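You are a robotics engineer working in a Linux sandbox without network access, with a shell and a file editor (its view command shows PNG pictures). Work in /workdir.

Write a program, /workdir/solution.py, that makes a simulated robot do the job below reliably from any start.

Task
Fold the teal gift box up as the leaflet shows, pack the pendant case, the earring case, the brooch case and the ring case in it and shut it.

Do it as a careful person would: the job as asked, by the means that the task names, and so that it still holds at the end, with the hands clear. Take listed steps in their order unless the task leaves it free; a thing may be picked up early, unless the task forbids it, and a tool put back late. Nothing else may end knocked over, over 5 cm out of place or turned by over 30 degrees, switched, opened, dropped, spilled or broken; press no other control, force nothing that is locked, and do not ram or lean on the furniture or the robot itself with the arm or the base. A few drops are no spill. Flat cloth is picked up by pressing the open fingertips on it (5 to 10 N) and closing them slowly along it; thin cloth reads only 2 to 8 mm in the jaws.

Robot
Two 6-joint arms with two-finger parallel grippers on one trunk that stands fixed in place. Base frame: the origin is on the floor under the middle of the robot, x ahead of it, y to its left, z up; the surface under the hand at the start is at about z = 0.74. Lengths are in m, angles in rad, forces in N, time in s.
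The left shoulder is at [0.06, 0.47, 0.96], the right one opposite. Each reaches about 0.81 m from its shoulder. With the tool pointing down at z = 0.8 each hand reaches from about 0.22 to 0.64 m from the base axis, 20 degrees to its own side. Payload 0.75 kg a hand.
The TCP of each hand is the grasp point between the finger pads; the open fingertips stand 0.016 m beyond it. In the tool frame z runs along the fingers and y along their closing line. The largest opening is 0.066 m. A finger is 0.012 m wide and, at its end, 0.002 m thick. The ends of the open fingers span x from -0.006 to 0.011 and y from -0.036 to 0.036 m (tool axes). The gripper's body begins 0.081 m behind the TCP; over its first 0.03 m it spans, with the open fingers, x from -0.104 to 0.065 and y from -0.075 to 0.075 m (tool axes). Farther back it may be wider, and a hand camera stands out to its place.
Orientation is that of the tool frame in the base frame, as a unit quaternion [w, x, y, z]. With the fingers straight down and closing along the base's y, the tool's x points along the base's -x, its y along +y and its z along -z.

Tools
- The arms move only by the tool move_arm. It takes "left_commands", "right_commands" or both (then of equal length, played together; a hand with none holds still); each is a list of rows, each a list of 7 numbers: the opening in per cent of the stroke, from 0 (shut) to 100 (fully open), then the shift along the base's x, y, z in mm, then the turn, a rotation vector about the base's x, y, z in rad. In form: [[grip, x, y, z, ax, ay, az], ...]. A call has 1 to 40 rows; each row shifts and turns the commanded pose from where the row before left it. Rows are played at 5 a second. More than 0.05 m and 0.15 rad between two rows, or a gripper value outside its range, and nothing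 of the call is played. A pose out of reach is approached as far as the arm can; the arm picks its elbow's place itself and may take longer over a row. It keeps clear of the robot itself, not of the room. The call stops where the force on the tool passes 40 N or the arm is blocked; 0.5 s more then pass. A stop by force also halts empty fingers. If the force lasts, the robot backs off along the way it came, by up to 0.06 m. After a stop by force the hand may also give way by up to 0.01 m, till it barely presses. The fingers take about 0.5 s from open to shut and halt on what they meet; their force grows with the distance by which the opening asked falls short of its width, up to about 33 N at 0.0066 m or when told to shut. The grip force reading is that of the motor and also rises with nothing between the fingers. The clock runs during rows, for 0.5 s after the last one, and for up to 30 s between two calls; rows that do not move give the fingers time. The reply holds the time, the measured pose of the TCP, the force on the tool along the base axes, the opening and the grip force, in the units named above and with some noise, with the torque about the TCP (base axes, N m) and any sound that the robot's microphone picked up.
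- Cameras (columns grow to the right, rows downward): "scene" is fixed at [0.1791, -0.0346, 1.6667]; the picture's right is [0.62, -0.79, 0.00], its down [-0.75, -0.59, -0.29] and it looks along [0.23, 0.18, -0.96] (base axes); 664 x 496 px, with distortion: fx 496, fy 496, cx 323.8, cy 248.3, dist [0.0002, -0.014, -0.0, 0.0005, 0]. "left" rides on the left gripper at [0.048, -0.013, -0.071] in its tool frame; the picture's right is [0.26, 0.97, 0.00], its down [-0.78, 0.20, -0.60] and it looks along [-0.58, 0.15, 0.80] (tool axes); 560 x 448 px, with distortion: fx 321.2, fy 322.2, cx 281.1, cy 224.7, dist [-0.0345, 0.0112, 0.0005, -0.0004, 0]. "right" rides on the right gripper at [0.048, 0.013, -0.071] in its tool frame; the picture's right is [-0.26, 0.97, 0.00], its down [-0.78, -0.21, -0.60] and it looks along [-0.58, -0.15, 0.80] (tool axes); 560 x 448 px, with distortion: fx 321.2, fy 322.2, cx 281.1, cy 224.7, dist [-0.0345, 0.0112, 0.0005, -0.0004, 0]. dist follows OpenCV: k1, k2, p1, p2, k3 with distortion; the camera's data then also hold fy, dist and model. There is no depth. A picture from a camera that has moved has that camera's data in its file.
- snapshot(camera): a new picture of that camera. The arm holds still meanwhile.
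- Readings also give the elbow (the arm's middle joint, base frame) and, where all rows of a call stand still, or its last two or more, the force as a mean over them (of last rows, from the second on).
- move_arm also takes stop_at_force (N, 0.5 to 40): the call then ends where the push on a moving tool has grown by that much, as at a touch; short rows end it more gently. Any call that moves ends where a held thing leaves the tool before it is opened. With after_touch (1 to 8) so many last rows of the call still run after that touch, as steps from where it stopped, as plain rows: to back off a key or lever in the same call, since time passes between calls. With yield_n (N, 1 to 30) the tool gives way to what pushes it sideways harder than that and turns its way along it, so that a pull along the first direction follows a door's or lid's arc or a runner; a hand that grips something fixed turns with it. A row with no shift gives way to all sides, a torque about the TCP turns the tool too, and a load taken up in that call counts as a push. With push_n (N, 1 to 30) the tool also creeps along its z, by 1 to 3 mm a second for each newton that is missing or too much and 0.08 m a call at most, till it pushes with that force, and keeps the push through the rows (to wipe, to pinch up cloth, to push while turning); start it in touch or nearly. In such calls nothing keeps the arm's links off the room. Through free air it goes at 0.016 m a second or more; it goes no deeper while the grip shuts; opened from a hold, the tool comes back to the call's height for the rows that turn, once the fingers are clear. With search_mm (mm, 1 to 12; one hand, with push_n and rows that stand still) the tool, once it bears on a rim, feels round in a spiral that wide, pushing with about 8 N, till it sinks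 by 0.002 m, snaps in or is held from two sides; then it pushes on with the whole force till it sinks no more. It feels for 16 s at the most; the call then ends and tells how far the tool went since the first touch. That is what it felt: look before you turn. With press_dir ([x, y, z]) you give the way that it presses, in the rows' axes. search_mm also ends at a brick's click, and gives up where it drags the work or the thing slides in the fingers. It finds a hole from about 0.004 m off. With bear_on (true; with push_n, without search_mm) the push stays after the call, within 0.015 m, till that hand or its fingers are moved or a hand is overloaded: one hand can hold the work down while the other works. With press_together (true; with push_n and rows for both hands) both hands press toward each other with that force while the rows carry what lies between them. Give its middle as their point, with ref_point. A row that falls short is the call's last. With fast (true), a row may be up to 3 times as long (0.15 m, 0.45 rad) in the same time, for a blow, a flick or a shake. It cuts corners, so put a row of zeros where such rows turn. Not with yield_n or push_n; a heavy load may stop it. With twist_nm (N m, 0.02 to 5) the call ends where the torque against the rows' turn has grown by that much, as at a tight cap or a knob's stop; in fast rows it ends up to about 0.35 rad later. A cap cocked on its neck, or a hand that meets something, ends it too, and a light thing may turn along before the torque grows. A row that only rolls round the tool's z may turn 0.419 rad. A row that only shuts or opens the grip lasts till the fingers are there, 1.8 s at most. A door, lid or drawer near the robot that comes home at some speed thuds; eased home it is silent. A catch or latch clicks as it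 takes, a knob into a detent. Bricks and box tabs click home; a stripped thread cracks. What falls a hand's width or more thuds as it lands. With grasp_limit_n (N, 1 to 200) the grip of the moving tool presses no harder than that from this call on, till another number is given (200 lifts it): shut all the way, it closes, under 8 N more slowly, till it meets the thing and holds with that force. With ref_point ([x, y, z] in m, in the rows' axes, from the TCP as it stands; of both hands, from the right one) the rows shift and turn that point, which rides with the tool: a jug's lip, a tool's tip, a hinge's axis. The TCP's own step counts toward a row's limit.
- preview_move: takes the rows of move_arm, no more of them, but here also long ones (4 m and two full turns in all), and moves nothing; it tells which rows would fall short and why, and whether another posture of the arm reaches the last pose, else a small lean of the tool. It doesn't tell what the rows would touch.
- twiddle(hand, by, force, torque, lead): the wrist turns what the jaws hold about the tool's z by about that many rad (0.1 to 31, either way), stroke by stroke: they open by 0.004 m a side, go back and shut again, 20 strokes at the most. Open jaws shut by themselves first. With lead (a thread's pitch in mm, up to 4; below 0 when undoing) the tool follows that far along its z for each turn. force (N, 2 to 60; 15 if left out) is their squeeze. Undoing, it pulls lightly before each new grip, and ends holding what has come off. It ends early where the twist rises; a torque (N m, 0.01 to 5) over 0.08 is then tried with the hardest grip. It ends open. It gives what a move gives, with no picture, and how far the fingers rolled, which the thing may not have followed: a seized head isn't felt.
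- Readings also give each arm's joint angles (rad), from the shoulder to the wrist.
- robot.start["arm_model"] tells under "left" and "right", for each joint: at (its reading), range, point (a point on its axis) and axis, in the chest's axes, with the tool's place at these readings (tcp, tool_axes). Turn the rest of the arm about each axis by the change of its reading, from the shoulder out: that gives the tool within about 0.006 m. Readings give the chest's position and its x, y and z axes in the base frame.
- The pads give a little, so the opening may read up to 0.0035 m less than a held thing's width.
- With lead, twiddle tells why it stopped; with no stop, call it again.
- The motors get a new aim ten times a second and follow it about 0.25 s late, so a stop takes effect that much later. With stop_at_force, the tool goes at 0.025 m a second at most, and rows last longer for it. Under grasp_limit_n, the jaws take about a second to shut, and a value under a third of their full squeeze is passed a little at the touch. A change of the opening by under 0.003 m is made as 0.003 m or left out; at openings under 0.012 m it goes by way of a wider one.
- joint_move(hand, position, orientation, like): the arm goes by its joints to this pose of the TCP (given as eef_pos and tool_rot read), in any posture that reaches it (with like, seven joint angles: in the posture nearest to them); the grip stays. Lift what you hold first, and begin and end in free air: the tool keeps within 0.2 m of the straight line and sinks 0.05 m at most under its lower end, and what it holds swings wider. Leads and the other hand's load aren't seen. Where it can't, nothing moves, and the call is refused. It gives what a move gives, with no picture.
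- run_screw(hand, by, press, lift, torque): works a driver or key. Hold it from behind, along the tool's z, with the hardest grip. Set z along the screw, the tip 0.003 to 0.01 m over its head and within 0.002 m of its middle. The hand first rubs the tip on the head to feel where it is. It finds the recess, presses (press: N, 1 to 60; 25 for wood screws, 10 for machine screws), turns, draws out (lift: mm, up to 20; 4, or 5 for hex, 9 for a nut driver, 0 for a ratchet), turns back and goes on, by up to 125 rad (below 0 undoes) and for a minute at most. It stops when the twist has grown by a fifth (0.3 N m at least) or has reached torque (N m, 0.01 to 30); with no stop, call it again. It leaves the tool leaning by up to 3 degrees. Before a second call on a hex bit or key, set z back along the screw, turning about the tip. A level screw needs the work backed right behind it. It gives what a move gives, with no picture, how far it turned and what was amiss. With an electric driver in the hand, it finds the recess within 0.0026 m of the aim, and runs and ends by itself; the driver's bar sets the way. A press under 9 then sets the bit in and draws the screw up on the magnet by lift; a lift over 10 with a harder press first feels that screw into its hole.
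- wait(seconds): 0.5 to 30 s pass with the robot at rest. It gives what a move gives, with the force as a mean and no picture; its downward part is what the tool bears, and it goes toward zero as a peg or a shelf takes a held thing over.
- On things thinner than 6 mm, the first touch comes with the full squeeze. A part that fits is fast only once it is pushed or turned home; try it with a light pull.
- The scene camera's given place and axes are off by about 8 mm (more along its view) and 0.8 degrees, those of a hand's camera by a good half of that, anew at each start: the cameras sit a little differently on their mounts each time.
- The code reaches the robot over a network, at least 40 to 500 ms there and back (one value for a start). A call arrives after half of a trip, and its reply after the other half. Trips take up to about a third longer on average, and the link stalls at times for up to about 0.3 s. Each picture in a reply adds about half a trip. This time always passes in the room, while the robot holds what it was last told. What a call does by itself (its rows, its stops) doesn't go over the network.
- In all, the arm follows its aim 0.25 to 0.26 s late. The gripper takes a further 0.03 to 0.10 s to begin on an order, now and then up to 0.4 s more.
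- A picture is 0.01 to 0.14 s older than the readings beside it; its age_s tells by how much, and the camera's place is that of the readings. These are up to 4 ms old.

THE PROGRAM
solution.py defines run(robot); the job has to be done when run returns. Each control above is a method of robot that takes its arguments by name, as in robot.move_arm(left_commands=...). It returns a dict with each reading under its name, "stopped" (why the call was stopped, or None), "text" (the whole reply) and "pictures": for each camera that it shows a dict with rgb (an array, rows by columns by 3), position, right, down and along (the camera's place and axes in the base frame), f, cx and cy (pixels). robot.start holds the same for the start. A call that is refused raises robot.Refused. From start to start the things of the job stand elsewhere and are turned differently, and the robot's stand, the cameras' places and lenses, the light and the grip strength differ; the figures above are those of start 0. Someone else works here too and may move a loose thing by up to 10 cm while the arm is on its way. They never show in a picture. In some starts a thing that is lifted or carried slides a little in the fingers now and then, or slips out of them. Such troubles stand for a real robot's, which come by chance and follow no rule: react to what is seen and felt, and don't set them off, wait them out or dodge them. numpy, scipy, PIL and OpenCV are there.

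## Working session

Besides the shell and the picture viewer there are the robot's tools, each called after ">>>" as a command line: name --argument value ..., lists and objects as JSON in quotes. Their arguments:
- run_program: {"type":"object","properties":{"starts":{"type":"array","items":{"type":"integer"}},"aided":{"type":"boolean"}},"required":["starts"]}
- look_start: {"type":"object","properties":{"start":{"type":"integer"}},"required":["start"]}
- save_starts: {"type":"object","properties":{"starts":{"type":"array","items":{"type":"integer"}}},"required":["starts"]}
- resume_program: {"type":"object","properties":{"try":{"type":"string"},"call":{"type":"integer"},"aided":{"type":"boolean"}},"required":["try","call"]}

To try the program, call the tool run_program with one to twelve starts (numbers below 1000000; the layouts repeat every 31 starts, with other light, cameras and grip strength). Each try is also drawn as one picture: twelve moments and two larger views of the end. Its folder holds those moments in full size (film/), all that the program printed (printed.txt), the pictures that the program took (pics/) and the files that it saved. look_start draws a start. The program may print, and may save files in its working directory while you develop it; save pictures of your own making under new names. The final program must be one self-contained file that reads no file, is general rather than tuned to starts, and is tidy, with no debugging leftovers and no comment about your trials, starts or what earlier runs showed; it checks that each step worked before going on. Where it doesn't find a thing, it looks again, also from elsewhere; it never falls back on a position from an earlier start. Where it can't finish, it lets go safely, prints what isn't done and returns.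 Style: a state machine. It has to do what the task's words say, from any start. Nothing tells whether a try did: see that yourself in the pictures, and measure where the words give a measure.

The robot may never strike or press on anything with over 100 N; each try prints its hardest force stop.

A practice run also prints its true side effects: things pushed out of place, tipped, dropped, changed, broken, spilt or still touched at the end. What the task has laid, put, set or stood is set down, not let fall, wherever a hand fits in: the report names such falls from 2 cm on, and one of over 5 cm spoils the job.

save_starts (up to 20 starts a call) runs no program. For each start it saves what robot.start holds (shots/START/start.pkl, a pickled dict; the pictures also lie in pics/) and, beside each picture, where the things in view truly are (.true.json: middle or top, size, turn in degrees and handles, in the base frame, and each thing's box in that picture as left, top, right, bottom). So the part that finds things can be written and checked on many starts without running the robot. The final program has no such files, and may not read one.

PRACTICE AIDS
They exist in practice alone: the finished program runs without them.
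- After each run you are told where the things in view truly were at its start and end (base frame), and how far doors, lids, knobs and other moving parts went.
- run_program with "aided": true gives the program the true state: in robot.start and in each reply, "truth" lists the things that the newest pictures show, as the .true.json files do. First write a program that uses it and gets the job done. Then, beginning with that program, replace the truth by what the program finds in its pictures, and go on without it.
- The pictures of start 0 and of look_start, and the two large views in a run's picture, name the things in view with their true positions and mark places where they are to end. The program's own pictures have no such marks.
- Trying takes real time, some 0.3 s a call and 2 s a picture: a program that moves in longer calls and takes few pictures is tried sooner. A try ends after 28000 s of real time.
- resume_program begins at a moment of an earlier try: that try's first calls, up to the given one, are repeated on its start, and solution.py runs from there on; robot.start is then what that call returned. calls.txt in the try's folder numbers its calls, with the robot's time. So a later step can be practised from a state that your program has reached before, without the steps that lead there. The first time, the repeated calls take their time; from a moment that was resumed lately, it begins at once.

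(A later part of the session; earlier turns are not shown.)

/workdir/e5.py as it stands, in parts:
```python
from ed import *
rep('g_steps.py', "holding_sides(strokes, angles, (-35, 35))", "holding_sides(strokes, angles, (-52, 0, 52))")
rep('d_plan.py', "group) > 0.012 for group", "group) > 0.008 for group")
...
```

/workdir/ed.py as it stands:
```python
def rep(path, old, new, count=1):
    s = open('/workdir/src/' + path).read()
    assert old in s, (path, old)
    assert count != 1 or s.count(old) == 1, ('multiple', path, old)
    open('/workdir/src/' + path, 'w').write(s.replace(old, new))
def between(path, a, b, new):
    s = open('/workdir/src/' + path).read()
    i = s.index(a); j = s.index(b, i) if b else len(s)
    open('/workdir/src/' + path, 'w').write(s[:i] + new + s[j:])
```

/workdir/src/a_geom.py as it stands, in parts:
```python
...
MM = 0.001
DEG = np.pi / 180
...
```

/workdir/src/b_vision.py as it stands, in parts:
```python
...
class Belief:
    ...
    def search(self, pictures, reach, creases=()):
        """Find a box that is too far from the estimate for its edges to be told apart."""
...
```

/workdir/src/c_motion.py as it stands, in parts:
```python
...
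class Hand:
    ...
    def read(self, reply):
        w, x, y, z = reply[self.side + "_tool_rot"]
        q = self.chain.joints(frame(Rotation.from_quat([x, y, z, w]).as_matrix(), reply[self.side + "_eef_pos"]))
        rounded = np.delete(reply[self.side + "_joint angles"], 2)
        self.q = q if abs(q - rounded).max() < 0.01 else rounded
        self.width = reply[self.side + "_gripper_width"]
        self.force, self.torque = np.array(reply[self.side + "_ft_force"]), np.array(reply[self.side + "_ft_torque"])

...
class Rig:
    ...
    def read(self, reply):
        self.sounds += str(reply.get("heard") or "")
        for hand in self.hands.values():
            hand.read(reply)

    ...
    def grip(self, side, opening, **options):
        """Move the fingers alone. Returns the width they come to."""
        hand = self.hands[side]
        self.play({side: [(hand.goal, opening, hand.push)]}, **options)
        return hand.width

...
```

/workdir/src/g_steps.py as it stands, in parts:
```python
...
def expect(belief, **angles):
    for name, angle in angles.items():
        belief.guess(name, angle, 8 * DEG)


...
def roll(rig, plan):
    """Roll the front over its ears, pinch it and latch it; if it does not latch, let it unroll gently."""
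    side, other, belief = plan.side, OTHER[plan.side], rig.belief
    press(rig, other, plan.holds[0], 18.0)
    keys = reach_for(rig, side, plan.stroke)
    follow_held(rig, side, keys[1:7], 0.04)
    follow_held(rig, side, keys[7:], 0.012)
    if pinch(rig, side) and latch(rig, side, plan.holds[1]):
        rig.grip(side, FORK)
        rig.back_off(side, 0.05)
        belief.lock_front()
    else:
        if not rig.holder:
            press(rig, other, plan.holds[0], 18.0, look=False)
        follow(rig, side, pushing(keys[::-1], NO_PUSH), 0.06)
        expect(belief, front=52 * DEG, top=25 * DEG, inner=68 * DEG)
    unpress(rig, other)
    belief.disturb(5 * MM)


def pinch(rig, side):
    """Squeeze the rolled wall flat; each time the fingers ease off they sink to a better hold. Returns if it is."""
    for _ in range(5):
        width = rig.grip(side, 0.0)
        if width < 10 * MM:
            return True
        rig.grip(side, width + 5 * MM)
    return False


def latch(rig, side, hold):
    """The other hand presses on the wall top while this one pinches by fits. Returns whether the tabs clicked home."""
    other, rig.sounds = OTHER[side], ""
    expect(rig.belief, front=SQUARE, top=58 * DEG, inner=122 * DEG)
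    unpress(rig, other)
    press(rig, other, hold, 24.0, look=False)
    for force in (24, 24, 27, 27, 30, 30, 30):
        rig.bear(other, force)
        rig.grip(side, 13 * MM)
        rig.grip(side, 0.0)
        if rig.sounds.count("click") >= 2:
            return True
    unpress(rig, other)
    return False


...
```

```bash
cd /workdir; cat src/f_acts.py src/h_job.py
```

```text
# ---------------------------------------------------------------- looking

SIGHT = {"left": unit([-0.72, 0.15, 0.68]), "right": unit([-0.72, -0.15, 0.68])}    # clear of the fingers, tool axes
LENS = np.array([0.048, 0.0, -0.071])
SURE = 0.05                                # the lead from which a crease's angle counts as seen


def view_poses(rig, side, target, distances, leans=(0, 25, 45)):
    """(pose, joints) from which this hand's camera sees a point, with room all round the hand."""
    chain, found = rig.hands[side].chain, []
    card = carry(rig.belief.box(), card_points(rig.belief.angles()))
    home = np.arctan2(*(chain.shoulder - target)[1::-1])
    for distance, lean, veer, spin in product(distances, leans, (0, -60, 60), range(0, 360, 60)):
        if lean or not veer:
            rot = (turn((home + veer * DEG) * EZ) @ turn(lean * DEG * EY) @ turn(spin * DEG * EZ) @ turn(40 * DEG * EY)
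                   @ DOWN)
            pose = frame(rot, target - rot @ (LENS + distance * SIGHT[side]))
            q = chain.joints(pose)
            corners = hand_corners(pose, STROKE)
            if (chain.room(q) > 0.2 and corners[:, 2].min() > TABLE_Z + 0.06 and rig.room.hand_fits(corners - 0.02 * EX)
                    and clearance(pose, STROKE, card, card) > 0.015):
                found.append((pose, q))
    return found


def park(rig, *sides):
    rig.play({side: rig.route(side, parking(side)) for side in sides if gap(rig.aim(side), parking(side))[0] > 0.01})


def make_way(rig, side, *poses):
    """Park the other hand if it is near any of these poses or the way there."""
    other, path = OTHER[side], [rig.aim(side), *poses]
    spots = [between(a, b, share) for a, b in zip(path, path[1:]) for share in (0.33, 0.67, 1)]
    swept = np.concatenate([hand_balls(shifted(spot, z * EZ), STROKE) for spot in spots for z in (0, 0.08)])
    if balls_apart(swept, hand_balls(rig.aim(other), STROKE)) < 0.08:
        park(rig, other)


def look_from(rig, side, poses):
    """Bring a hand to the first of these poses that it can get to. Returns its picture, or None."""
    for pose in poses:
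        with suppress(NoWay):
            make_way(rig, side, pose)
            rig.travel(side, pose, STROKE, margin=0.03)
            return rig.picture(side)
    return None


def views_of(rig, target, sides=SIDES, leans=(0, 25, 45)):
    """Pictures of a point, each from another place: by the hands' cameras, and at last from above."""
    lenses = []
    for side in (*sides, *sides):
        views = [(pose, q) for pose, q in view_poses(rig, side, target, (0.2, 0.26), leans)
                 if all(np.linalg.norm(carry(pose, LENS) - lens) > 0.09 for lens in lenses)]
        views.sort(key=lambda view: np.linalg.norm((view[1] - rig.hands[side].q) * (2, 2, 2, 1, 1, 0.6)))
        picture = look_from(rig, side, [pose for pose, _ in views[:4]])
        if picture:
            lenses.append(carry(rig.aim(side), LENS))
            yield picture
    park(rig, *SIDES)
    yield rig.picture("scene")


def fit_creases(belief, picture, creases, sure):
    """Fit the box with some creases read afresh. Returns which of them showed, or None if the picture disagrees."""
    for _ in range(2):
        start, readings = belief.state(), {}
        if creases:
            belief.fit_box(picture, borne_by(creases))
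            readings = belief.scan(picture, creases)
        shown = [name for name, (_, lead, _) in readings.items() if lead > sure]
        anew = {name: angle for name, (angle, _, news) in readings.items() if name in shown or news > SURE}
        scanned = belief.box()
        belief.restore(start)
        for name, angle in with_top(anew).items():
            belief.guess(name, angle, (10 if name not in shown else 6 if name in ROLL[1:] else 3) * DEG)
        if not belief.fit_box(picture):
            break
        if not anew or gap(scanned, belief.box())[0] < 3 * MM:
            counts = {name: belief.agreement(picture, borne_by([name])) for name in creases}
            if any(counts[name][0] < 0.45 * counts[name][1] for name in anew):
                break
            return [name for name, (good, count) in counts.items() if name in shown
                    or (good >= max(15, 0.8 * count) and belief.spread(name)[0] < 2 * DEG and name not in ROLL)]
        place = belief["place"]
        belief.restore(start)
        belief.guess("place", place, [3 * MM, 3 * MM, 0.02])
    return None


def take_in(belief, picture, creases=(), searches=((0.025, 15 * DEG), (0.125, 45 * DEG)), sure=SURE):
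    """Bring the box's estimate up to date. Returns which of some creases showed, or None if the box did not."""
    before = belief.state()
    for reach in (None, *searches):
        if reach:
            belief.search([picture], reach)
        shown = fit_creases(belief, picture, creases, sure)
        if shown is not None:
            return shown
        belief.restore(before)
    return None


def examine(rig, creases, side="left"):
    """Look at the box until it is found and the first of these creases shows; each further view settles it more."""
    belief, found = rig.belief, False
    target = carry(belief.box(), card_points(belief.angles(), creases[:1] or ["floor"]).mean(axis=0))
    for count, picture in enumerate(views_of(rig, target, (side, OTHER[side]), (25, 45)), 1):
        shown = take_in(belief, picture, creases, sure=SURE / count)
        found |= shown is not None
        if shown is not None and set(creases[:1]) <= set(shown):
            break
    if not found:
        raise Trouble("the box is not to be seen")


def confirm(rig, side):
    """Before touching the box: see from close by that it lies where it was."""
    belief, before = rig.belief, rig.belief.box()
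    belief.disturb(1.5 * MM)
    if take_in(belief, rig.picture(side), searches=()) is None and take_in(belief, rig.picture("scene")) is None:
        raise Trouble("the box is not to be seen")
    distance, angle = gap(before, belief.box())
    if distance > 0.015 or angle > 6 * DEG:
        raise Trouble("the box has moved")


def survey(rig, side, count):
    """Pictures of the blank from postures as unlike as can be, which show the arm's own errors."""
    middle, views = rig.belief.box()[:3, 3], []
    toward = unit((rig.hands[side].chain.shoulder - middle) * (1, 1, 0))
    for aside in (0, 0.05, 0.1):
        if len(views) < 4 * count:
            views += view_poses(rig, side, middle + aside * toward, (0.22, 0.30))
    taken, chosen = [rig.hands[side].q], []
    for _ in range(min(count, len(views))):
        pose, q = max(views, key=lambda view: min(np.linalg.norm((view[1] - q) * (2, 2, 2, 1, 1.5, 0.6)) for q in taken))
        taken.append(q)
        chosen.append((pose, q))
    while chosen:
        pose, _ = chosen.pop(int(np.argmin([abs(q - rig.hands[side].q).max() for _, q in chosen])))
        yield from filter(None, [look_from(rig, side, [pose])])


def overlook(rig):
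    """With the hands out of the way, see the box and what stands around it from above. Returns the picture."""
    park(rig, *SIDES)
    picture = rig.picture("scene")
    if take_in(rig.belief, picture) is not None:
        rig.room.see(rig.belief, picture)
    return picture


# ---------------------------------------------------------------- touching the box

def on_box(rig, keys):
    box = rig.belief.box()
    return [Key(box @ key.pose, key.opening, box[:3, :3] @ key.push) for key in keys]


def shut_on(keys):
    return [key._replace(opening=0.0) for key in keys]


def pushing(keys, push):
    return [key._replace(push=push) for key in keys]


def follow(rig, side, keys, speed=0.05, **options):
    """Play keys that are given in the box frame."""
    stopped = rig.move(side, *on_box(rig, keys), speed=speed, **options)
    if stopped:
        raise Trouble(f"the {side} hand was stopped: {stopped}")


def follow_held(rig, side, keys, speed):
    """Play keys while the other hand, which bears on the box, pushes against them."""
    track, holder = rig.track(side, on_box(rig, keys), speed), rig.hands[OTHER[side]]
    stopped = rig.play({side: track,
                        holder.side: [(holder.goal, 0.0, (-0.6, -0.6, 0) * push + holder.push * EZ) for *_, push in track]})
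    if stopped:
        raise Trouble(f"the {side} hand was stopped: {stopped}")


def reach_for(rig, side, stroke):
    """Bring a hand to the start of a stroke and look from there. Returns the keys for the box as it is seen."""
    rig.travel(side, rig.belief.box() @ stroke.keys[0].pose, stroke.keys[0].opening)
    confirm(rig, side)
    return stroke.make(rig.belief.angles())


def press(rig, side, hold, force, look=True):
    """Bear down on the box: with the shut fingers, or, where the hold has them open, by a wall that they pinch."""
    key = hold.keys[0]

    def over(height):
        return rig.within_reach(side, lifted(rig.belief.box() @ key.pose, height))

    if look:
        make_way(rig, side, over(0))
        rig.travel(side, over(0.04), STROKE)
        confirm(rig, side)
    rig.travel(side, over(0.04), key.opening)
    rig.move(side, over(0.018 if key.opening else 0.007))
    if key.opening or key.pose[2, 3] > 0.04:   # the top of a wall is narrow
        rig.settle(side)
    rig.holder, rig.hold = side, key
    if key.opening:
        follow(rig, side, [key], 0.04)
        if rig.grip(side, 0.0, grasp_limit_n=18) < 0.3 * MM:
            raise Trouble("the fingers missed the wall")
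    follow(rig, side, shut_on([key, key._replace(push=-force * EZ)]), 0.03)
    rig.bear(side, force)
    rig.belief.disturb(2 * MM)


def unpress(rig, side):
    if rig.holder and rig.hold.opening:
        rig.move(side, rig.aim(side))
        rig.grip(side, rig.hold.opening, grasp_limit_n=200)
    rig.holder = None
    rig.move(side, rig.aim(side), *(rig.within_reach(side, lifted(rig.aim(side), h)) for h in (0.018, 0.05)))
    rig.belief.disturb(2 * MM)


def haul(rig, way):
    """Slide the box through these places: by a standing wall if it has one, else under the pressing fingers."""
    belief = rig.belief
    while way:
        angles, boxes = belief.angles(), placed([belief["place"], *way])
        walls = standing_walls(angles)
        grips = [grip for wall in walls
                 for grip in choices(partial(wall_keys, wall), angles, [wall, *ROLL], u=millimetres(0, -30, 30),
                                     pitch=degrees(0, -25, 25, -45, 45), flip=FLIPS)]
        options = []
        for grip, side in product(grips or holds_on(product([0], (0, -45, 45), [3]), [angles]), SIDES):
            ease, chain = grip.ease(rig, side, boxes), rig.hands[side].chain
            steady = np.r_[True, abs(np.diff(chain.joints(boxes @ grip.poses[-1]), axis=0)).max(axis=1) < 1]
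            span = np.cumprod(np.isfinite(ease) & steady).sum()
            options.append((span, ease[:span].min(initial=1), side, grip))
        span, _, side, grip = max(options, key=lambda option: option[:2])
        if span < 2:
            raise Trouble("no hand can slide the box")
        make_way(rig, side, *(boxes[:span] @ grip.poses[-1]))
        if grips:
            keys = reach_for(rig, side, grip)
            follow(rig, side, keys)
            if rig.grip(side, 0.0, grasp_limit_n=15) < 0.5 * MM:
                raise Trouble("the fingers missed the wall")
            rig.move(side, *[shifted(box @ keys[-1].pose, MM * EZ) for box in boxes[1:span]], speed=0.06)
            rig.grip(side, FORK, grasp_limit_n=200)
            rig.back_off(side, 0.04)
        else:
            press(rig, side, grip, 6.0)
            rig.move(side, *[Key(box @ grip.poses[0], 0.0, -6 * EZ) for box in boxes[1:span]], speed=0.05)
            unpress(rig, side)
        belief.guess("place", way[span - 2], [5 * MM, 5 * MM, 0.05])
        examine(rig, [], side)
        distance, angle = gap(belief.box(), boxes[span - 1])
        way = way[span - 1:] if distance < 0.025 and angle < 12 * DEG else []


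# ---------------------------------------------------------------- the job

class Job:
    """The state machine. Each state is a method that returns the next one."""

    TRIES, SETBACKS = 5, 14                    # how often one step is tried, and how many troubles are borne in all

    def __init__(self, robot):
        self.rig = Rig(robot)
        self.plan, self.hauls, self.tries, self.troubles = None, 0, Counter(), []
        self.calibrated, self.tips_seen = False, set()

    def run(self):
        state = self.find
        while state:
            try:
                state = state()
            except (Trouble, self.rig.robot.Refused) as trouble:
                self.troubles.append(str(trouble))
                if state == self.give_up:
                    break
                state = self.recover if len(self.troubles) < self.SETBACKS else self.give_up
        self.report()

    def find(self):
        """Find the flat blank, and learn from looking at it how the arms and the cameras truly stand."""
        rig, belief = self.rig, self.rig.belief
        pictures = [rig.picture(camera, None if self.troubles else rig.robot.start) for camera in (*SIDES, "scene")]
        for side, picture in zip(SIDES, pictures):
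            self.see_tips(picture)
            rig.anchor(side)
        belief.guess("place", find_blank(belief, pictures), [0.02, 0.02, 0.06])
        if not any([belief.fit_box(picture) for picture in pictures]):
            raise Trouble("the blank is not to be seen")
        rig.room.see(belief, pictures[2])
        spot_cases(rig, pictures[2], CASES)
        pictures = []
        for side in SIDES[::-1]:
            for picture in survey(rig, side, 5):
                self.see_tips(picture)
                if take_in(belief, picture) is not None:
                    pictures.append(picture)
        if len(self.tips_seen) < 2 or len(pictures) < 6:
            raise Trouble("the blank and the fingers do not show well enough")
        for picture in pictures:
            rig.room.see(belief, picture)
        spot_cases(rig, overlook(rig), CASES)
        self.calibrated = True
        return self.choose

    def see_tips(self, picture):
        if picture.camera not in self.tips_seen and self.rig.belief.fit_tips(picture):
            self.tips_seen.add(picture.camera)

    def open_steps(self):
        """The makers of the tasks that may come next."""
        rig, angles = self.rig, self.rig.belief.angles()
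        steps = folding_steps(angles)
        loose = [name for name in CASES if name not in rig.belief.packed]
        if steps or is_shut(angles):
            return steps
        if loose:
            locate(rig, loose[0])
            return self.open_steps() if loose[0] in rig.belief.packed else [partial(packing, rig, loose[0])]
        return [partial(shutting, angles)]

    def choose(self):
        """Pick the next step and the way to do it; slide the box first if the arms cannot do it where it lies."""
        steps = self.open_steps()
        if not steps:
            return self.finish
        content = 0.05 if self.hauls == 0 else -1.0
        self.plan, way = plan_any(self.rig, steps, content)
        if way:
            overlook(self.rig)
            self.plan, way = plan_any(self.rig, steps, content)
        if not way:
            return self.perform
        self.hauls += 1
        if self.hauls > self.TRIES:
            raise Trouble("the box cannot be brought into reach")
        haul(self.rig, way)
        return self.choose

    def perform(self):
        rig, plan, task, self.hauls = self.rig, self.plan, self.plan.task, 0
        self.tries[task.name] += 1
        if self.tries[task.name] > self.TRIES:
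            self.troubles.append(f"it did not work to {task.name}")
            return self.give_up
        for side, stroke in [(plan.side, plan.stroke)] + [(OTHER[plan.side], hold) for hold in plan.holds]:
            rig.tried[task.name].append((side, rig.solve(side, rig.belief.box() @ stroke.poses[-1])))
        task.perform(rig, plan)
        return self.check

    def check(self):
        """See what the step has done to the creases; the next choice goes by that."""
        if self.plan.task.creases:
            self.rig.belief.disturb(2 * MM, 3 * DEG)
            self.examine()
        return self.choose

    def examine(self):
        belief, plan = self.rig.belief, self.plan
        examine(self.rig, [name for name in plan.task.creases if name not in belief.locked], plan.side)
        if is_latched(belief.angles()):
            belief.lock_front()

    def let_go(self):
        """Open the fingers and draw them off, the box being held down meanwhile if it was."""
        rig, holder = self.rig, self.rig.holder
        for side in SIDES:
            rig.anchor(side)
        if holder:
            rig.move(holder, Key(rig.aim(holder), 0.0, -HOLD * EZ))
        for side, hand in rig.hands.items():
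            if side != holder and gap(rig.aim(side), parking(side))[0] > 0.02:
                rig.grip(side, min(hand.width + 0.026, STROKE), grasp_limit_n=200)
                rig.back_off(side, 0.06)
        if holder:
            unpress(rig, holder)
        park(rig, *SIDES)
        for side in SIDES:
            rig.anchor(side)

    def recover(self):
        """Get the hands clear and see afresh how things stand."""
        self.let_go()
        if not self.calibrated:
            return self.find
        self.rig.belief.disturb(8 * MM, 7 * DEG)
        overlook(self.rig)
        if self.plan:
            self.examine()
        return self.choose

    def finish(self):
        park(self.rig, *SIDES)

    def give_up(self):
        self.let_go()

    def report(self):
        angles = self.rig.belief.angles()
        undone = ["folding the box"] * bool(folding_steps(angles))
        undone += [f"packing the {name}" for name in CASES if name not in self.rig.belief.packed]
        undone += ["shutting the lid"] * (not is_shut(angles))
        reason = "".join(f" ({trouble})" for trouble in self.troubles[-1:])
        print(f"Not done: {', '.join(undone)}{reason}." if undone else "The box is folded, packed and shut.")


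def run(robot):
    Job(robot).run()
```

```bash
cd /workdir; cat dev.py x1.py mk.sh; cat L; cat t64.py
```

```text
# ======================================================= dev harness
import pickle, os, time, traceback
np.set_printoptions(precision=1, suppress=True, linewidth=220)
RESUME = None; THEN = None; STOP = None; SPLIT = (); PICS = True
def say(*a):
    open('log.txt', 'a').write(' '.join(str(x) for x in a) + '\n')
SHORT = {'left side': 'Ls', 'right side': 'Rs', 'left front ear': 'LF', 'right front ear': 'RF', 'left back ear': 'LB', 'right back ear': 'RB',
         'front': 'fr', 'top': 'top', 'inner': 'in', 'back': 'bk', 'lid': 'lid', 'left wing': 'Lw', 'right wing': 'Rw', 'flap': 'flap'}
THEIRS = {'front': 'front wall', 'top': 'wall top', 'inner': 'inner wall', 'back': 'back wall', 'flap': 'lid flap', 'left wing': 'left lid wing', 'right wing': 'right lid wing'}
class Recorder:
    def __init__(s, robot):
        s.r = robot; s.start = robot.start; s.Refused = robot.Refused; s.n = 0; s.calls = []; s.truth = {}; s.fresh = set(); s.note(robot.start); s.last = robot.start
    def note(s, r):
        if r.get('truth'):
            t = r['truth']; t = t['things'] if isinstance(t, dict) else t
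            s.fresh = {x['name'] for x in t}
            for x in t: s.truth[x['name']] = x
    def __getattr__(s, name):
        f = getattr(s.r, name)
        def call(**kw):
            s.n += 1
            r = f(**kw); s.note(r)
            if 'clock' in r: s.last = r
            ex = [l for l in r['text'].split('\n') if not l.startswith(('stops so far', 'clock', 'left_', 'right_', 'chest', 'left joints', 'right joints'))]
            if name != 'snapshot' and (r.get('stopped') or ex): say('   !', s.n, name, (r.get('stopped') or '')[:70] or ex)
            s.calls.append((s.n, name, kw, {k: v for k, v in r.items() if k not in ('pictures', 'text')}))
            return r
        return call
JOB = []
def tang(k):
    R = JOB[0].rig.robot; n = 'teal gift box ' + THEIRS.get(k, k); t = R.truth.get(n)
    return '%.0f%s' % (t['now'], '' if n in R.fresh else '?') if t else '-'
def focus():
    P = JOB[0].plan
    if not P or not P.task.creases: return []
    c = P.task.creases
    return ['front', 'top', 'inner', 'left side', 'right side', 'left front ear', 'right front ear'] if 'inner' in c else ['back', 'lid', 'flap', 'left wing', 'right wing'] if 'lid' in c else c
def tstate():
    R = JOB[0].rig.robot; b = R.truth.get('teal gift box')
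    return ('T %.0f %.0f %.0f y%.0f t%s ' % (*np.array(b['centre']) * 1000, b['yaw'], b['tilt']) if b else '') + ' '.join('%s %s' % (SHORT[k], tang(k)) for k in focus()) if b else ''
def st(rig, side, tag=''):
    h = rig.hands[side]; inv = inverse(rig.belief.box())
    p = carry(inv @ rig.pose(side), TIP) * 1000; a = carry(inv @ rig.aim(side), TIP) * 1000
    say('%3d   %s %s' % (rig.robot.n, tag, side[0]), p.round().astype(int), 'miss', p - a, 'F', (inv[:3, :3] @ h.force).round().astype(int), 'w %.1f' % (h.width * 1000), '|', tstate())
def overlay(B, p, name):
    im = np.ascontiguousarray(p.rgb[..., ::-1].clip(0, 255).astype(np.uint8))
    px, ac, _ = B.box_edges(p, B.hidden(p, B.camera(p), 7))
    if len(px):
        off, ok = p.falling_edges(p.teal, px, ac, np.full(len(px), 2.5), 4)
        for u, o, k in zip(px, off, ok): cv2.circle(im, tuple(np.round(u * 16).astype(int)), 14, (0, 255, 255) if k and abs(o) < 1.3 else (0, 0, 255), -1, shift=4)
    cv2.imwrite(name + '.jpg', im)
SCANS = []
_scan = Belief.scan
def scan(self, p, c):
    r = _scan(self, p, c); SCANS.append(' '.join('%s %.0f(%.0f,%.0f)' % (SHORT[k], a / DEG, 100 * l, 100 * m) for k, (a, l, m) in r.items())); return r
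Belief.scan = scan
_take_in = take_in
def take_in(B, p, creases=(), **k):
    SCANS.clear(); r = _take_in(B, p, creases, **k); R = JOB[0].rig.robot
    if PICS: overlay(B, p, 'o%03d' % R.n)
    off = [(SHORT[k], round(B.angle(k) / DEG), tang(k)) for k in SHORT if tang(k) != '-' and tang(k)[-1] != '?' and abs(float(tang(k)) - B.angle(k) / DEG) > 6]
    say('%3d  look' % R.n, p.camera[0], 'ok' if r is not None else 'FAIL', '%d/%d %.2f' % B.quality, 'B %.0f %.0f y%.1f' % tuple(B['place'] * (1000, 1000, 1 / DEG)), ' '.join('%s %.0f' % (SHORT[k], B.angle(k) / DEG) for k in creases), SCANS or '', '|', tstate(), 'OFF %s' % off if off else ''); return r
_find_case = find_case
def find_case(B, p, name, near, reach):
    pl, sc = _find_case(B, p, name, near, reach); R = JOB[0].rig.robot; t = R.truth.get(name)
    say('%3d  case' % R.n, p.camera[0], name[:4], '%.2f' % sc, None if pl is None else pl * (1000, 1000, 1 / DEG), t and (t['centre'], t['yaw'], t['tilt'])); return pl, sc
def splitting(f, tag):
    def g(rig, side, keys, *a, **k):
        keys = list(keys); P = JOB[0].plan; n = 2 if P and any(s in P.task.name for s in SPLIT) else 999
        for i in range(0, len(keys), n):
            try: f(rig, side, keys[i:i + n], *a, **k)
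            finally:
                A = keys[i:i + n][-1].angles
                st(rig, side, tag + (' ' + str([round(A[c] / DEG) for c in (ROLL if 'inner' in P.task.creases else P.task.creases)]) if A and P else ''))
    return g
follow = splitting(follow, 'f'); follow_held = splitting(follow_held, 'h')
_grip = Rig.grip
def grip(rig, side, *a, **k):
    r = _grip(rig, side, *a, **k); st(rig, side, 'grip %s' % k.get('grasp_limit_n', '')); return r
Rig.grip = grip
_bear = Rig.bear
def bear(rig, side, f):
    n = rig.robot.n; _bear(rig, side, f)
    if rig.robot.n > n: st(rig, side, 'bear %s' % f)
Rig.bear = bear
_both = Rig.move_both
def move_both(rig, w, speed):
    r = _both(rig, w, speed); st(rig, list(w)[0], 'both'); return r
Rig.move_both = move_both
_plan_any = plan_any
def plan_any(rig, makers, content):
    t = time.process_time(); P, way = _plan_any(rig, makers, content)
    num = lambda m: [round(float(a), 3) for a in m.args if isinstance(a, (int, float))]
    say('%3d PLAN %.0fs' % (rig.robot.n, time.process_time() - t), P.task.name, P.side, '%.2f' % P.score, num(P.stroke.make), [(np.round(h.poses[0][:3, 3] * 1000).astype(int).tolist(), num(h.make)) for h in P.holds], len(way) or '', way[-1] * (1000, 1000, 1 / DEG) if way else ''); return P, way
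def checkpoint(job):
    rig = job.rig; B = rig.belief
    pickle.dump(dict(n=rig.robot.n, mean=B.mean, cov=B.cov, packed=B.packed, hands={s: {k: v for k, v in vars(h).items() if k != 'chain'} for s, h in rig.hands.items()}, truth=rig.robot.truth, bare=np.packbits(rig.room.bare), cases=rig.room.cases, hauls=job.hauls), open('ck_%d.pkl' % rig.robot.n, 'wb'))
def restore(job, path):
    rig = job.rig; c = pickle.load(open(path, 'rb')); rig.robot.n = c['n']; B = rig.belief; B.mean, B.cov, B.packed = c['mean'], c['cov'], c['packed']
    for s, h in rig.hands.items(): vars(h).update(c['hands'][s])
    rig.robot.truth = {**c['truth'], **rig.robot.truth}; rig.room.bare = np.unpackbits(c['bare'])[:len(rig.room.bare)] > 0; rig.room.cases = c['cases']; rig.room.measure(); job.hauls = c['hauls']; job.calibrated = True
    if B.angle('top') + B.angle('inner') > 160 * DEG: B.lock_front()
class Halt(Exception): pass
class DevJob(Job):
    def find(self):
        if RESUME and not self.calibrated: restore(self, RESUME); return (lambda: THEN(self)) if THEN else self.choose
        return Job.find(self)
    def choose(self):
        checkpoint(self); say('%3d == choose t=%.0f cpu=%.0f wall=%s' % (self.rig.robot.n, self.rig.robot.last.get('clock', 0), time.process_time(), time.strftime('%H:%M:%S'))); return Job.choose(self)
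    def perform(self):
        if STOP and STOP(self): raise Halt(self.plan.task.name)
        return Job.perform(self)
    def recover(self):
        say('%3d TROUBLE' % self.rig.robot.n, self.troubles[-1]); return Job.recover(self)
    def give_up(self):
        say('%3d GIVE UP' % self.rig.robot.n, self.troubles[-1]); return Job.give_up(self)
def run(robot):
    job = DevJob(Recorder(robot)); JOB[:] = [job]
    try: job.run()
    except Halt as e: say('halt before', e)
    except Exception: say(traceback.format_exc()); print(traceback.format_exc()[-600:])
    say('END', job.rig.robot.n, dict((k, v) for k, v in job.tries.items() if v > 1), job.troubles, ' '.join('%s %s' % (v, tang(k)) for k, v in SHORT.items()))
    pickle.dump(job.rig.robot.calls, open('calls.pkl', 'wb'))
Job.SETBACKS=1; Job.TRIES=3
RESUME='/workdir/runs/077_start21/ck_48.pkl'
SPLIT=('side up',)
STOP=lambda job: job.tries.total() > 0
_st = st
def st(rig, side, tag=''):
    _st(rig, side, tag)
    if tag.startswith('h'): _st(rig, OTHER[side], '   holder')
#!/bin/bash
cd /workdir; cat src/[a-z]_*.py dev.py "$@" > solution.py; python3 -m py_compile solution.py
#!/bin/bash
# L [from] [to] [run-glob]: full log of the last run, short lines
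d=$(ls -d /workdir/runs/${3:-*} | tail -1)
awk -v a=${1:-0} -v b=${2:-9999} '{n=($1=="!")?$2+0:$1+0} (n>=a && n<=b) || $1=="END" || $1 !~ /^[0-9!]/' $d/log.txt | grep -v "== choose" | sed -E 's/ T [0-9]+ [-0-9]+ 74[12]//; s/ +/ /g' | cut -c1-${W:-170}
import sys,re,glob
for d in sorted(glob.glob('runs/%s_start*'%sys.argv[1])):
    L=open(d+'/log.txt').read().split('\n'); plan=None
    for i,l in enumerate(L):
        if 'PLAN' in l: plan=l
        if re.search(r' h \[88, 22, \d+\]',l):
            look=[x for x in L[:i] if ' look ' in x][-1]
            m=re.search(r'B (\S+) (\S+) y(\S+)',look); t=re.search(r'T (\S+) (\S+) \S+ y(\S+)',look)
            err=[round(float(a)-float(b)) for a,b in zip(m.groups(),t.groups())] if t else None
            f0=[x for x in L[:i] if re.search(r' f \[\d+, -?\d+, \d+\]',x)][-1]
            g=lambda x:' '.join(re.search(r'miss (\[.*?\])',x).group(1).split())+' '+' '.join(re.findall(r'(?:fr|top|in) (-?\d+)',x))
            nxt=[x for x in L[i+1:i+60] if '!' not in x or 'click' in x]
            j=next((k for k,x in enumerate(nxt) if 'choose' in x or 'TROUBLE' in x),len(nxt))
            ok=sum(x.count('click') for x in nxt[:j])
            grips=[re.search(r' w (\S+)',x).group(1) for x in nxt[:j] if ' grip  ' in x]
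            print(d[5:].replace('_start','/'),l.split()[0],re.search(r'down (\w)\w+ \S+ \[(.*?)\]',plan).groups(),'bel',re.search(r'f (\[.*?\])',f0).group(1),'true',' '.join(re.findall(r'(?:fr|top|in) (-?\d+)',look.split('|')[1])[:3]),err,'\n      ',g(l),'|',g(nxt[0]) if 'miss' in nxt[0] else '',grips[:3],len(grips),'clicks',ok)
```

```bash
cd /workdir; grep -n "PLAN" runs/080_start20/log.txt | tail -5 | cut -c1-200; n=$(grep "PLAN.*shut" runs/080_start20/log.txt | head -1 | awk '{print $1}'); W=190 ./L $n 9999 080_start20
```

```text
432:661 PLAN 0s pack the pendant case right 0.32 [] []  
448:685 PLAN 0s pack the earring case left 0.32 [] []  
464:711 PLAN 0s pack the brooch case left 0.22 [] []  
480:737 PLAN 0s pack the ring case left 0.40 [] []  
497:761 PLAN 0s shut the lid left 0.15 [0.0, 0.489, -0.262, -1.0] [([-2, -58, 54], [0.0, 0.663, 0.524, 1.0])]  
761 look l ok 58/94 0.99 B 336 95 y-51.3 | y-51 t0 
761 case l broo 1.00 [336.4 132.4 127.9] ([0.333, 0.135, 0.751], -51.0, 0)
761 PLAN 0s shut the lid left 0.15 [0.0, 0.489, -0.262, -1.0] [([-2, -58, 54], [0.0, 0.663, 0.524, 1.0])] 
764 look r ok 103/118 0.99 B 336 96 y-51.3 | y-51 t0 bk 31 lid -0? flap 61? Lw 98 Rw 101? 
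770 f [1, 30, 61] r [-15 -52 43] miss [-2.1 -1.6 -1.6] F [ 0 0 17] w 0.0 | y-51 t0 bk 31 lid -0 flap 61? Lw 98? Rw 101?
772 bear 22.0 r [-15 -52 42] miss [-2.1 -1.3 -2. ] F [ 1 -2 22] w 0.0 | y-51 t0 bk 31 lid -0 flap 61? Lw 98? Rw 101?
774 f [50, 90, 61] l [ 3 63 80] miss [ 2.6 13.2 12. ] F [-5 11 17] w 62.8 | y-51 t0 bk 91 lid 33 flap 61 Lw 98 Rw 101?
775 f r [-13 -91 80] miss [0.2 0.3 0.2] F [-2 5 -3] w 0.0 | y-49 t0 bk 91 lid 42 flap 49 Lw 98 Rw 101?
776 f [66, 90, 61] l [ 1 40 57] miss [ 0.8 -0.6 2.7] F [2 1 4] w 63.2 | y-49 t0 bk 91 lid 60 flap 49 Lw 98 Rw 101?
777 look r ok 37/43 0.94 B 329 93 y-49.4 | y-49 t0 bk 91 lid 60 flap 49 Lw 98 Rw 101? 
778 f r [ -3 -66 103] miss [-2.6 -2.8 0.7] F [ 2 -4 1] w 0.0 | y-49 t0 bk 91 lid 61 flap 49 Lw 98 Rw 101?
782 both r [ 0 -62 95] miss [-0.5 -1.3 -1.9] F [ 1 -4 1] w 0.0 | y-49 t0 bk 91 lid 63 flap 51 Lw 98 Rw 101?
783 both r [ 0 -61 90] miss [ 0.2 -1.1 -1.5] F [-1 -4 3] w 0.0 | y-49 t0 bk 90 lid 64 flap 63 Lw 98 Rw 101?
784 both r [ 3 -56 85] miss [ 3. 1.5 -1.2] F [ 2 -4 3] w 0.0 | y-48 t0 bk 90 lid 66 flap 68 Lw 98 Rw 101?
785 both r [ 3 -54 83] miss [2.8 1.1 0.4] F [ 1 -8 3] w 0.0 | y-48 t0 bk 89 lid 67 flap 80 Lw 98 Rw 101?
786 both r [ 3 -51 80] miss [2.7 1.1 0.9] F [ 1 -6 3] w 0.0 | y-49 t0 bk 89 lid 65 flap 96 Lw 98 Rw 101?
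787 both r [ 2 -46 79] miss [2.1 2. 2.7] F [ 2 -9 3] w 0.0 | y-49 t0 bk 89 lid 65 flap 109 Lw 98 Rw 101?
788 both r [ 2 -51 49] miss [2. 1.8 1. ] F [-1 -1 1] w 0.0 | y-49 t0 bk 91 lid 74 flap 112 Lw 98 Rw 101?
789 both r [ 2 -54 44] miss [ 2.3 -1. -4.3] F [ 0 -4 1] w 0.0 | y-49 t0 bk 88 lid 85 flap 106 Lw 98 Rw 101?
790 both r [ -3 -68 51] miss [-3.4 -1.8 -0.2] F [-1 3 -3] w 0.0 | y-49 t0 bk 86 lid 88 flap 89 Lw 98 Rw 101?
791 f r [ -1 -104 82] miss [-1.1 -1.6 -1. ] F [-2 3 -3] w 0.0 | y-49 t0 bk 86 lid 89 flap 89 Lw 98 Rw 101?
791 TROUBLE the left hand cannot reach [0.4 0.1 0.8]
795 grip 200 l [ 3 42 46] miss [ 1. -0.4 0.7] F [1 0 0] w 66.0 | y-49 t0 bk 86 lid 89 flap 89 Lw 98 Rw 101?
801 look s FAIL 15/38 0.81 B 329 93 y-49.4 | y-49 t0 bk 86 lid 89 flap 89 Lw 98? Rw 101? OFF [('lid', 61, '89'), ('flap', 54, '89')]
803 look l ok 94/141 0.87 B 325 101 y-48.5 lid 81 bk 88 flap 91 ['lid 87(7,10) bk 87(35,0) flap 78(0,7)', 'lid 87(11,15) bk 90(37,0) flap 66(0,6)', 'lid 72(5,1) bk 90(40,0) flap 51(4,0)', 'l
805 look r ok 160/162 0.93 B 334 92 y-48.6 lid 89 bk 87 flap 91 ['lid 93(3,0) bk 87(31,0) flap 63(0,0)', 'lid 87(4,0) bk 90(34,0) flap 69(0,0)'] | y-49 t0 bk 86 lid 89 flap 89 Lw 98 Rw 101 
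END 806 {'crease the inner wall': 2, 'fold the inner wall down': 4, 'lift the right wing': 2} ['the right hand was stopped: stopped in row 7 (right hand): the force on the tool passed its li
```

```bash
cd /workdir; for s in 10 11 16 19 20 21 23 25 27 29; do echo -n "$s: "; grep "PLAN.*inner wall down" runs/080_start$s/log.txt | awk '{printf "%s ", $1}'; echo -n " | ck: "; ls runs/080_start$s/ck_* | sed -E 's/.*ck_([0-9]+).pkl/\1/' | sort -n | awk '$1>230 && $1<400{printf "%s ", $1}'; echo; done
```

```text
10: 257 259 268 309 346 387 389 398 425  | ck: 234 257 268 296 309 336 346 374 387 398 
11: 251 253 262 304 334  | ck: 239 251 262 304 334 373 384 397 
16: 288 290 299 364 417 419 428 471  | ck: 252 273 288 299 364 
19: 301 303 312 383  | ck: 238 260 271 289 301 312 383 
20: 274 324 355 387 389 398  | ck: 237 263 274 313 324 355 387 398 
21: 264 332 371 403 405 414 444  | ck: 253 264 332 362 371 
23: 254 395 397 409  | ck: 243 254 327 338 367 380 395 
25: 278 280 289  | ck: 244 267 278 289 333 354 365 389 
27: 270  | ck: 232 259 270 310 321 347 368 383 
29: 262 264 273 375 377 386 423  | ck: 231 250 262 273 343 354 365 375 386 
```

```bash
cd /workdir; python3 - <<'E'
import re,glob,collections
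S=collections.Counter()
for d in sorted(glob.glob('runs/07[0-9]_start*')+glob.glob('runs/080_start*')):
    try: L=open(d+'/log.txt').read().split('\n')
    except: continue
    for i,l in enumerate(L):
        if 'choose' in l and i>0 and ' look ' in L[i-1] and '|' in L[i-1]:
            m=re.search(r'fr (-?\d+) top (-?\d+) in (-?\d+)',L[i-1].split('|')[1])
            if m:
                a=tuple(int(round(int(x)/6)*6) for x in m.groups()); S[a]+=1
print(sorted(S.items()))
E
for s in 11 16 19 25 27 29; do grep " look " runs/080_start$s/log.txt | tail -1 | sed -E "s/\[.*\]//" | cut -c1-150; done; python3 t64.py 080 | grep -o "\[\('[0-9.]*'\(, \)\?\)*\] [0-9]* clicks [0-9]*" | tr '\n' ';'
```

```text
[((0, 0, 0), 16), ((0, 6, 0), 8), ((0, 6, 6), 2), ((0, 12, 0), 36), ((18, 12, 48), 1), ((18, 12, 54), 2), ((24, 12, 48), 1), ((30, 12, 42), 1), ((30, 12, 48), 12), ((36, 6, 36), 1), ((36, 6, 42), 1), ((36, 6, 48), 2), ((36, 12, 0), 11), ((36, 12, 36), 10), ((36, 12, 42), 4), ((36, 12, 48), 8), ((36, 12, 54), 2), ((36, 18, 30), 8), ((36, 18, 36), 5), ((36, 36, 12), 2), ((36, 48, 0), 2), ((36, 48, 6), 2), ((42, 0, 36), 2), ((42, 6, 6), 2), ((42, 6, 48), 1), ((42, 12, 0), 44), ((42, 12, 36), 2), ((42, 12, 42), 2), ((42, 12, 48), 1), ((42, 18, 0), 8), ((42, 18, 54), 2), ((42, 18, 60), 1), ((42, 24, 54), 1), ((42, 36, 12), 2), ((42, 60, 6), 1), ((48, 6, 54), 1), ((48, 12, 0), 3), ((48, 12, 18), 1), ((48, 12, 36), 5), ((48, 12, 42), 2), ((48, 12, 72), 1), ((48, 18, 60), 1), ((48, 36, 12), 3), ((48, 60, 0), 1), ((54, 18, 36), 2), ((54, 18, 42), 1), ((54, 18, 48), 1), ((54, 18, 60), 2), ((54, 24, 66), 1), ((54, 24, 72), 3), ((54, 36, 72), 1), ((54, 54, 18), 1), ((54, 60, 0), 8), ((54, 60, 36), 1), ((60, 12, 60), 5), ((60, 18, 36), 1), ((90, 78, 96), 1), ((90, 84, 96), 14), ((90, 90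, 90), 2)]
740  look r ok 185/216 0.91 B 306 72 y2.0 lid 92 bk 87 flap 87  | T 301 72 741 y2 t0 bk 87 lid 94 flap 85 Lw 100 Rw 98 
846  look l ok 109/130 0.94 B 322 68 y-1.6 lid 93 bk 88 flap 87  | T 322 72 741 y-1 t0 bk 87 lid 95 flap 85 Lw 96 Rw 100? 
753  look r ok 137/149 0.95 B 348 189 y-33.1 lid 87 bk 88 flap 87 
709  look l ok 108/123 0.90 B 396 74 y-0.4 lid 90 bk 89 flap 87  | T 398 79 741 y0 t0 bk 87 lid 96 flap 84 Lw 97 Rw 94 
709  look r ok 112/145 0.93 B 324 74 y-13.8 lid 90 bk 88 flap 87  | T 334 72 741 y-14 t0 bk 87 lid 95 flap 85 Lw 97 Rw 100 
881  look l ok 154/212 0.90 B 365 127 y-37.3 lid 91 bk 89 flap 87  | T 366 128 741 y-37 t0 bk 87 lid 94 flap 85 Lw 98 Rw 95? 
['4.3'] 1 clicks 0;[] 0 clicks 0;['9.0', '13.6', '8.4'] 6 clicks 2;['13.3', '21.1', '18.0'] 23 clicks 0;['4.1'] 1 clicks 0;[] 0 clicks 0;['9.9', '13.6', '8.5'] 6 clicks 2;['9.5', '13.6', '7.6'] 15 clicks 0;['9.0', '13.9', '8.5'] 6 clicks 2;['5.6'] 1 clicks 0;[] 0 clicks 0;['34.4', '39.2', '34.4'] 10 clicks 0;['13.2', '17.6', '8.8'] 8 clicks 2;['6.2', '13.4', '4.7'] 15 clicks 0;[] 0 clicks 0;['32.0', '37.1', '13.6'] 10 clicks 0;[] 0 clicks 0;['5.4', '11.4', '4.8'] 15 clicks 0;['19.2', '24.6', '17.7'] 5 clicks 0;['10.3', '15.8', '8.6'] 10 clicks 2;['7.8', '13.3', '8.2'] 8 clicks 2;['4.8', '12.2', '4.2'] 15 clicks 0;['8.2'] 1 clicks 0;['8.0', '13.4', '8.4'] 8 clicks 2;
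```

```bash
cd /workdir; cat ed.py; cat t60.py | head -30; cat > /tmp/e1.py <<'E'
import sys; sys.path.insert(0,'/workdir')
from ed import *
# 1 pinch
between('g_steps.py','def pinch(rig, side):','def latch(','''def pinch(rig, side):
    """Squeeze the rolled wall flat; each time the fingers ease off they sink to a better hold.

    Returns whether they have come to the width of both walls and an ear.
    """
    width = rig.grip(side, 0.0)
    for _ in range(4):
        rig.grip(side, width + 5 * MM)
        width = rig.grip(side, 0.0)
        if width < 10 * MM:
            break
    return 7 * MM < width < 10 * MM


''')
rep('g_steps.py','expect(belief, front=52 * DEG, top=25 * DEG, inner=68 * DEG)','expect(belief, front=46 * DEG, top=18 * DEG, inner=56 * DEG)')
E
python3 /tmp/e1.py; grep -n "def pinch" -A16 src/g_steps.py | head -24
```

```text
def rep(path, old, new, count=1):
    s = open('/workdir/src/' + path).read()
    assert old in s, (path, old)
    assert count != 1 or s.count(old) == 1, ('multiple', path, old)
    open('/workdir/src/' + path, 'w').write(s.replace(old, new))
def between(path, a, b, new):
    s = open('/workdir/src/' + path).read()
    i = s.index(a); j = s.index(b, i) if b else len(s)
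    open('/workdir/src/' + path, 'w').write(s[:i] + new + s[j:])
from ck import *
ims=[]
for p in sys.argv[1:]:
    job=load(p); rig=job.rig; A=rig.belief.angles()
    print(p, {k:round(v/DEG) for k,v in A.items()}, rig.belief['place']*(1000,1000,1/DEG))
    t=rolling(A); print(len(t.strokes), [len(h) for h in t.holds])
    P=Places(rig,0.002); print('places',len(P.boxes), 'yaw range', np.round(P.places[tuple(P.cells.T)].min(0)*(1000,1000,1/DEG)), np.round(P.places[tuple(P.cells.T)].max(0)*(1000,1000,1/DEG)))
    b=best_plan(rig,t,P.boxes,P.costs); print(b.score)
    ims.append(drawmap(job,P))
cv2.imwrite('m.jpg',np.hstack(ims))
189:def pinch(rig, side):
190-    """Squeeze the rolled wall flat; each time the fingers ease off they sink to a better hold.
191-
192-    Returns whether they have come to the width of both walls and an ear.
193-    """
194-    width = rig.grip(side, 0.0)
195-    for _ in range(4):
196-        rig.grip(side, width + 5 * MM)
197-        width = rig.grip(side, 0.0)
198-        if width < 10 * MM:
199-            break
200-    return 7 * MM < width < 10 * MM
201-
202-
203-def latch(rig, side, hold):
204-    """The other hand presses on the wall top while this one pinches by fits. Returns whether the tabs clicked home."""
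205-    other, rig.sounds = OTHER[side], ""
```

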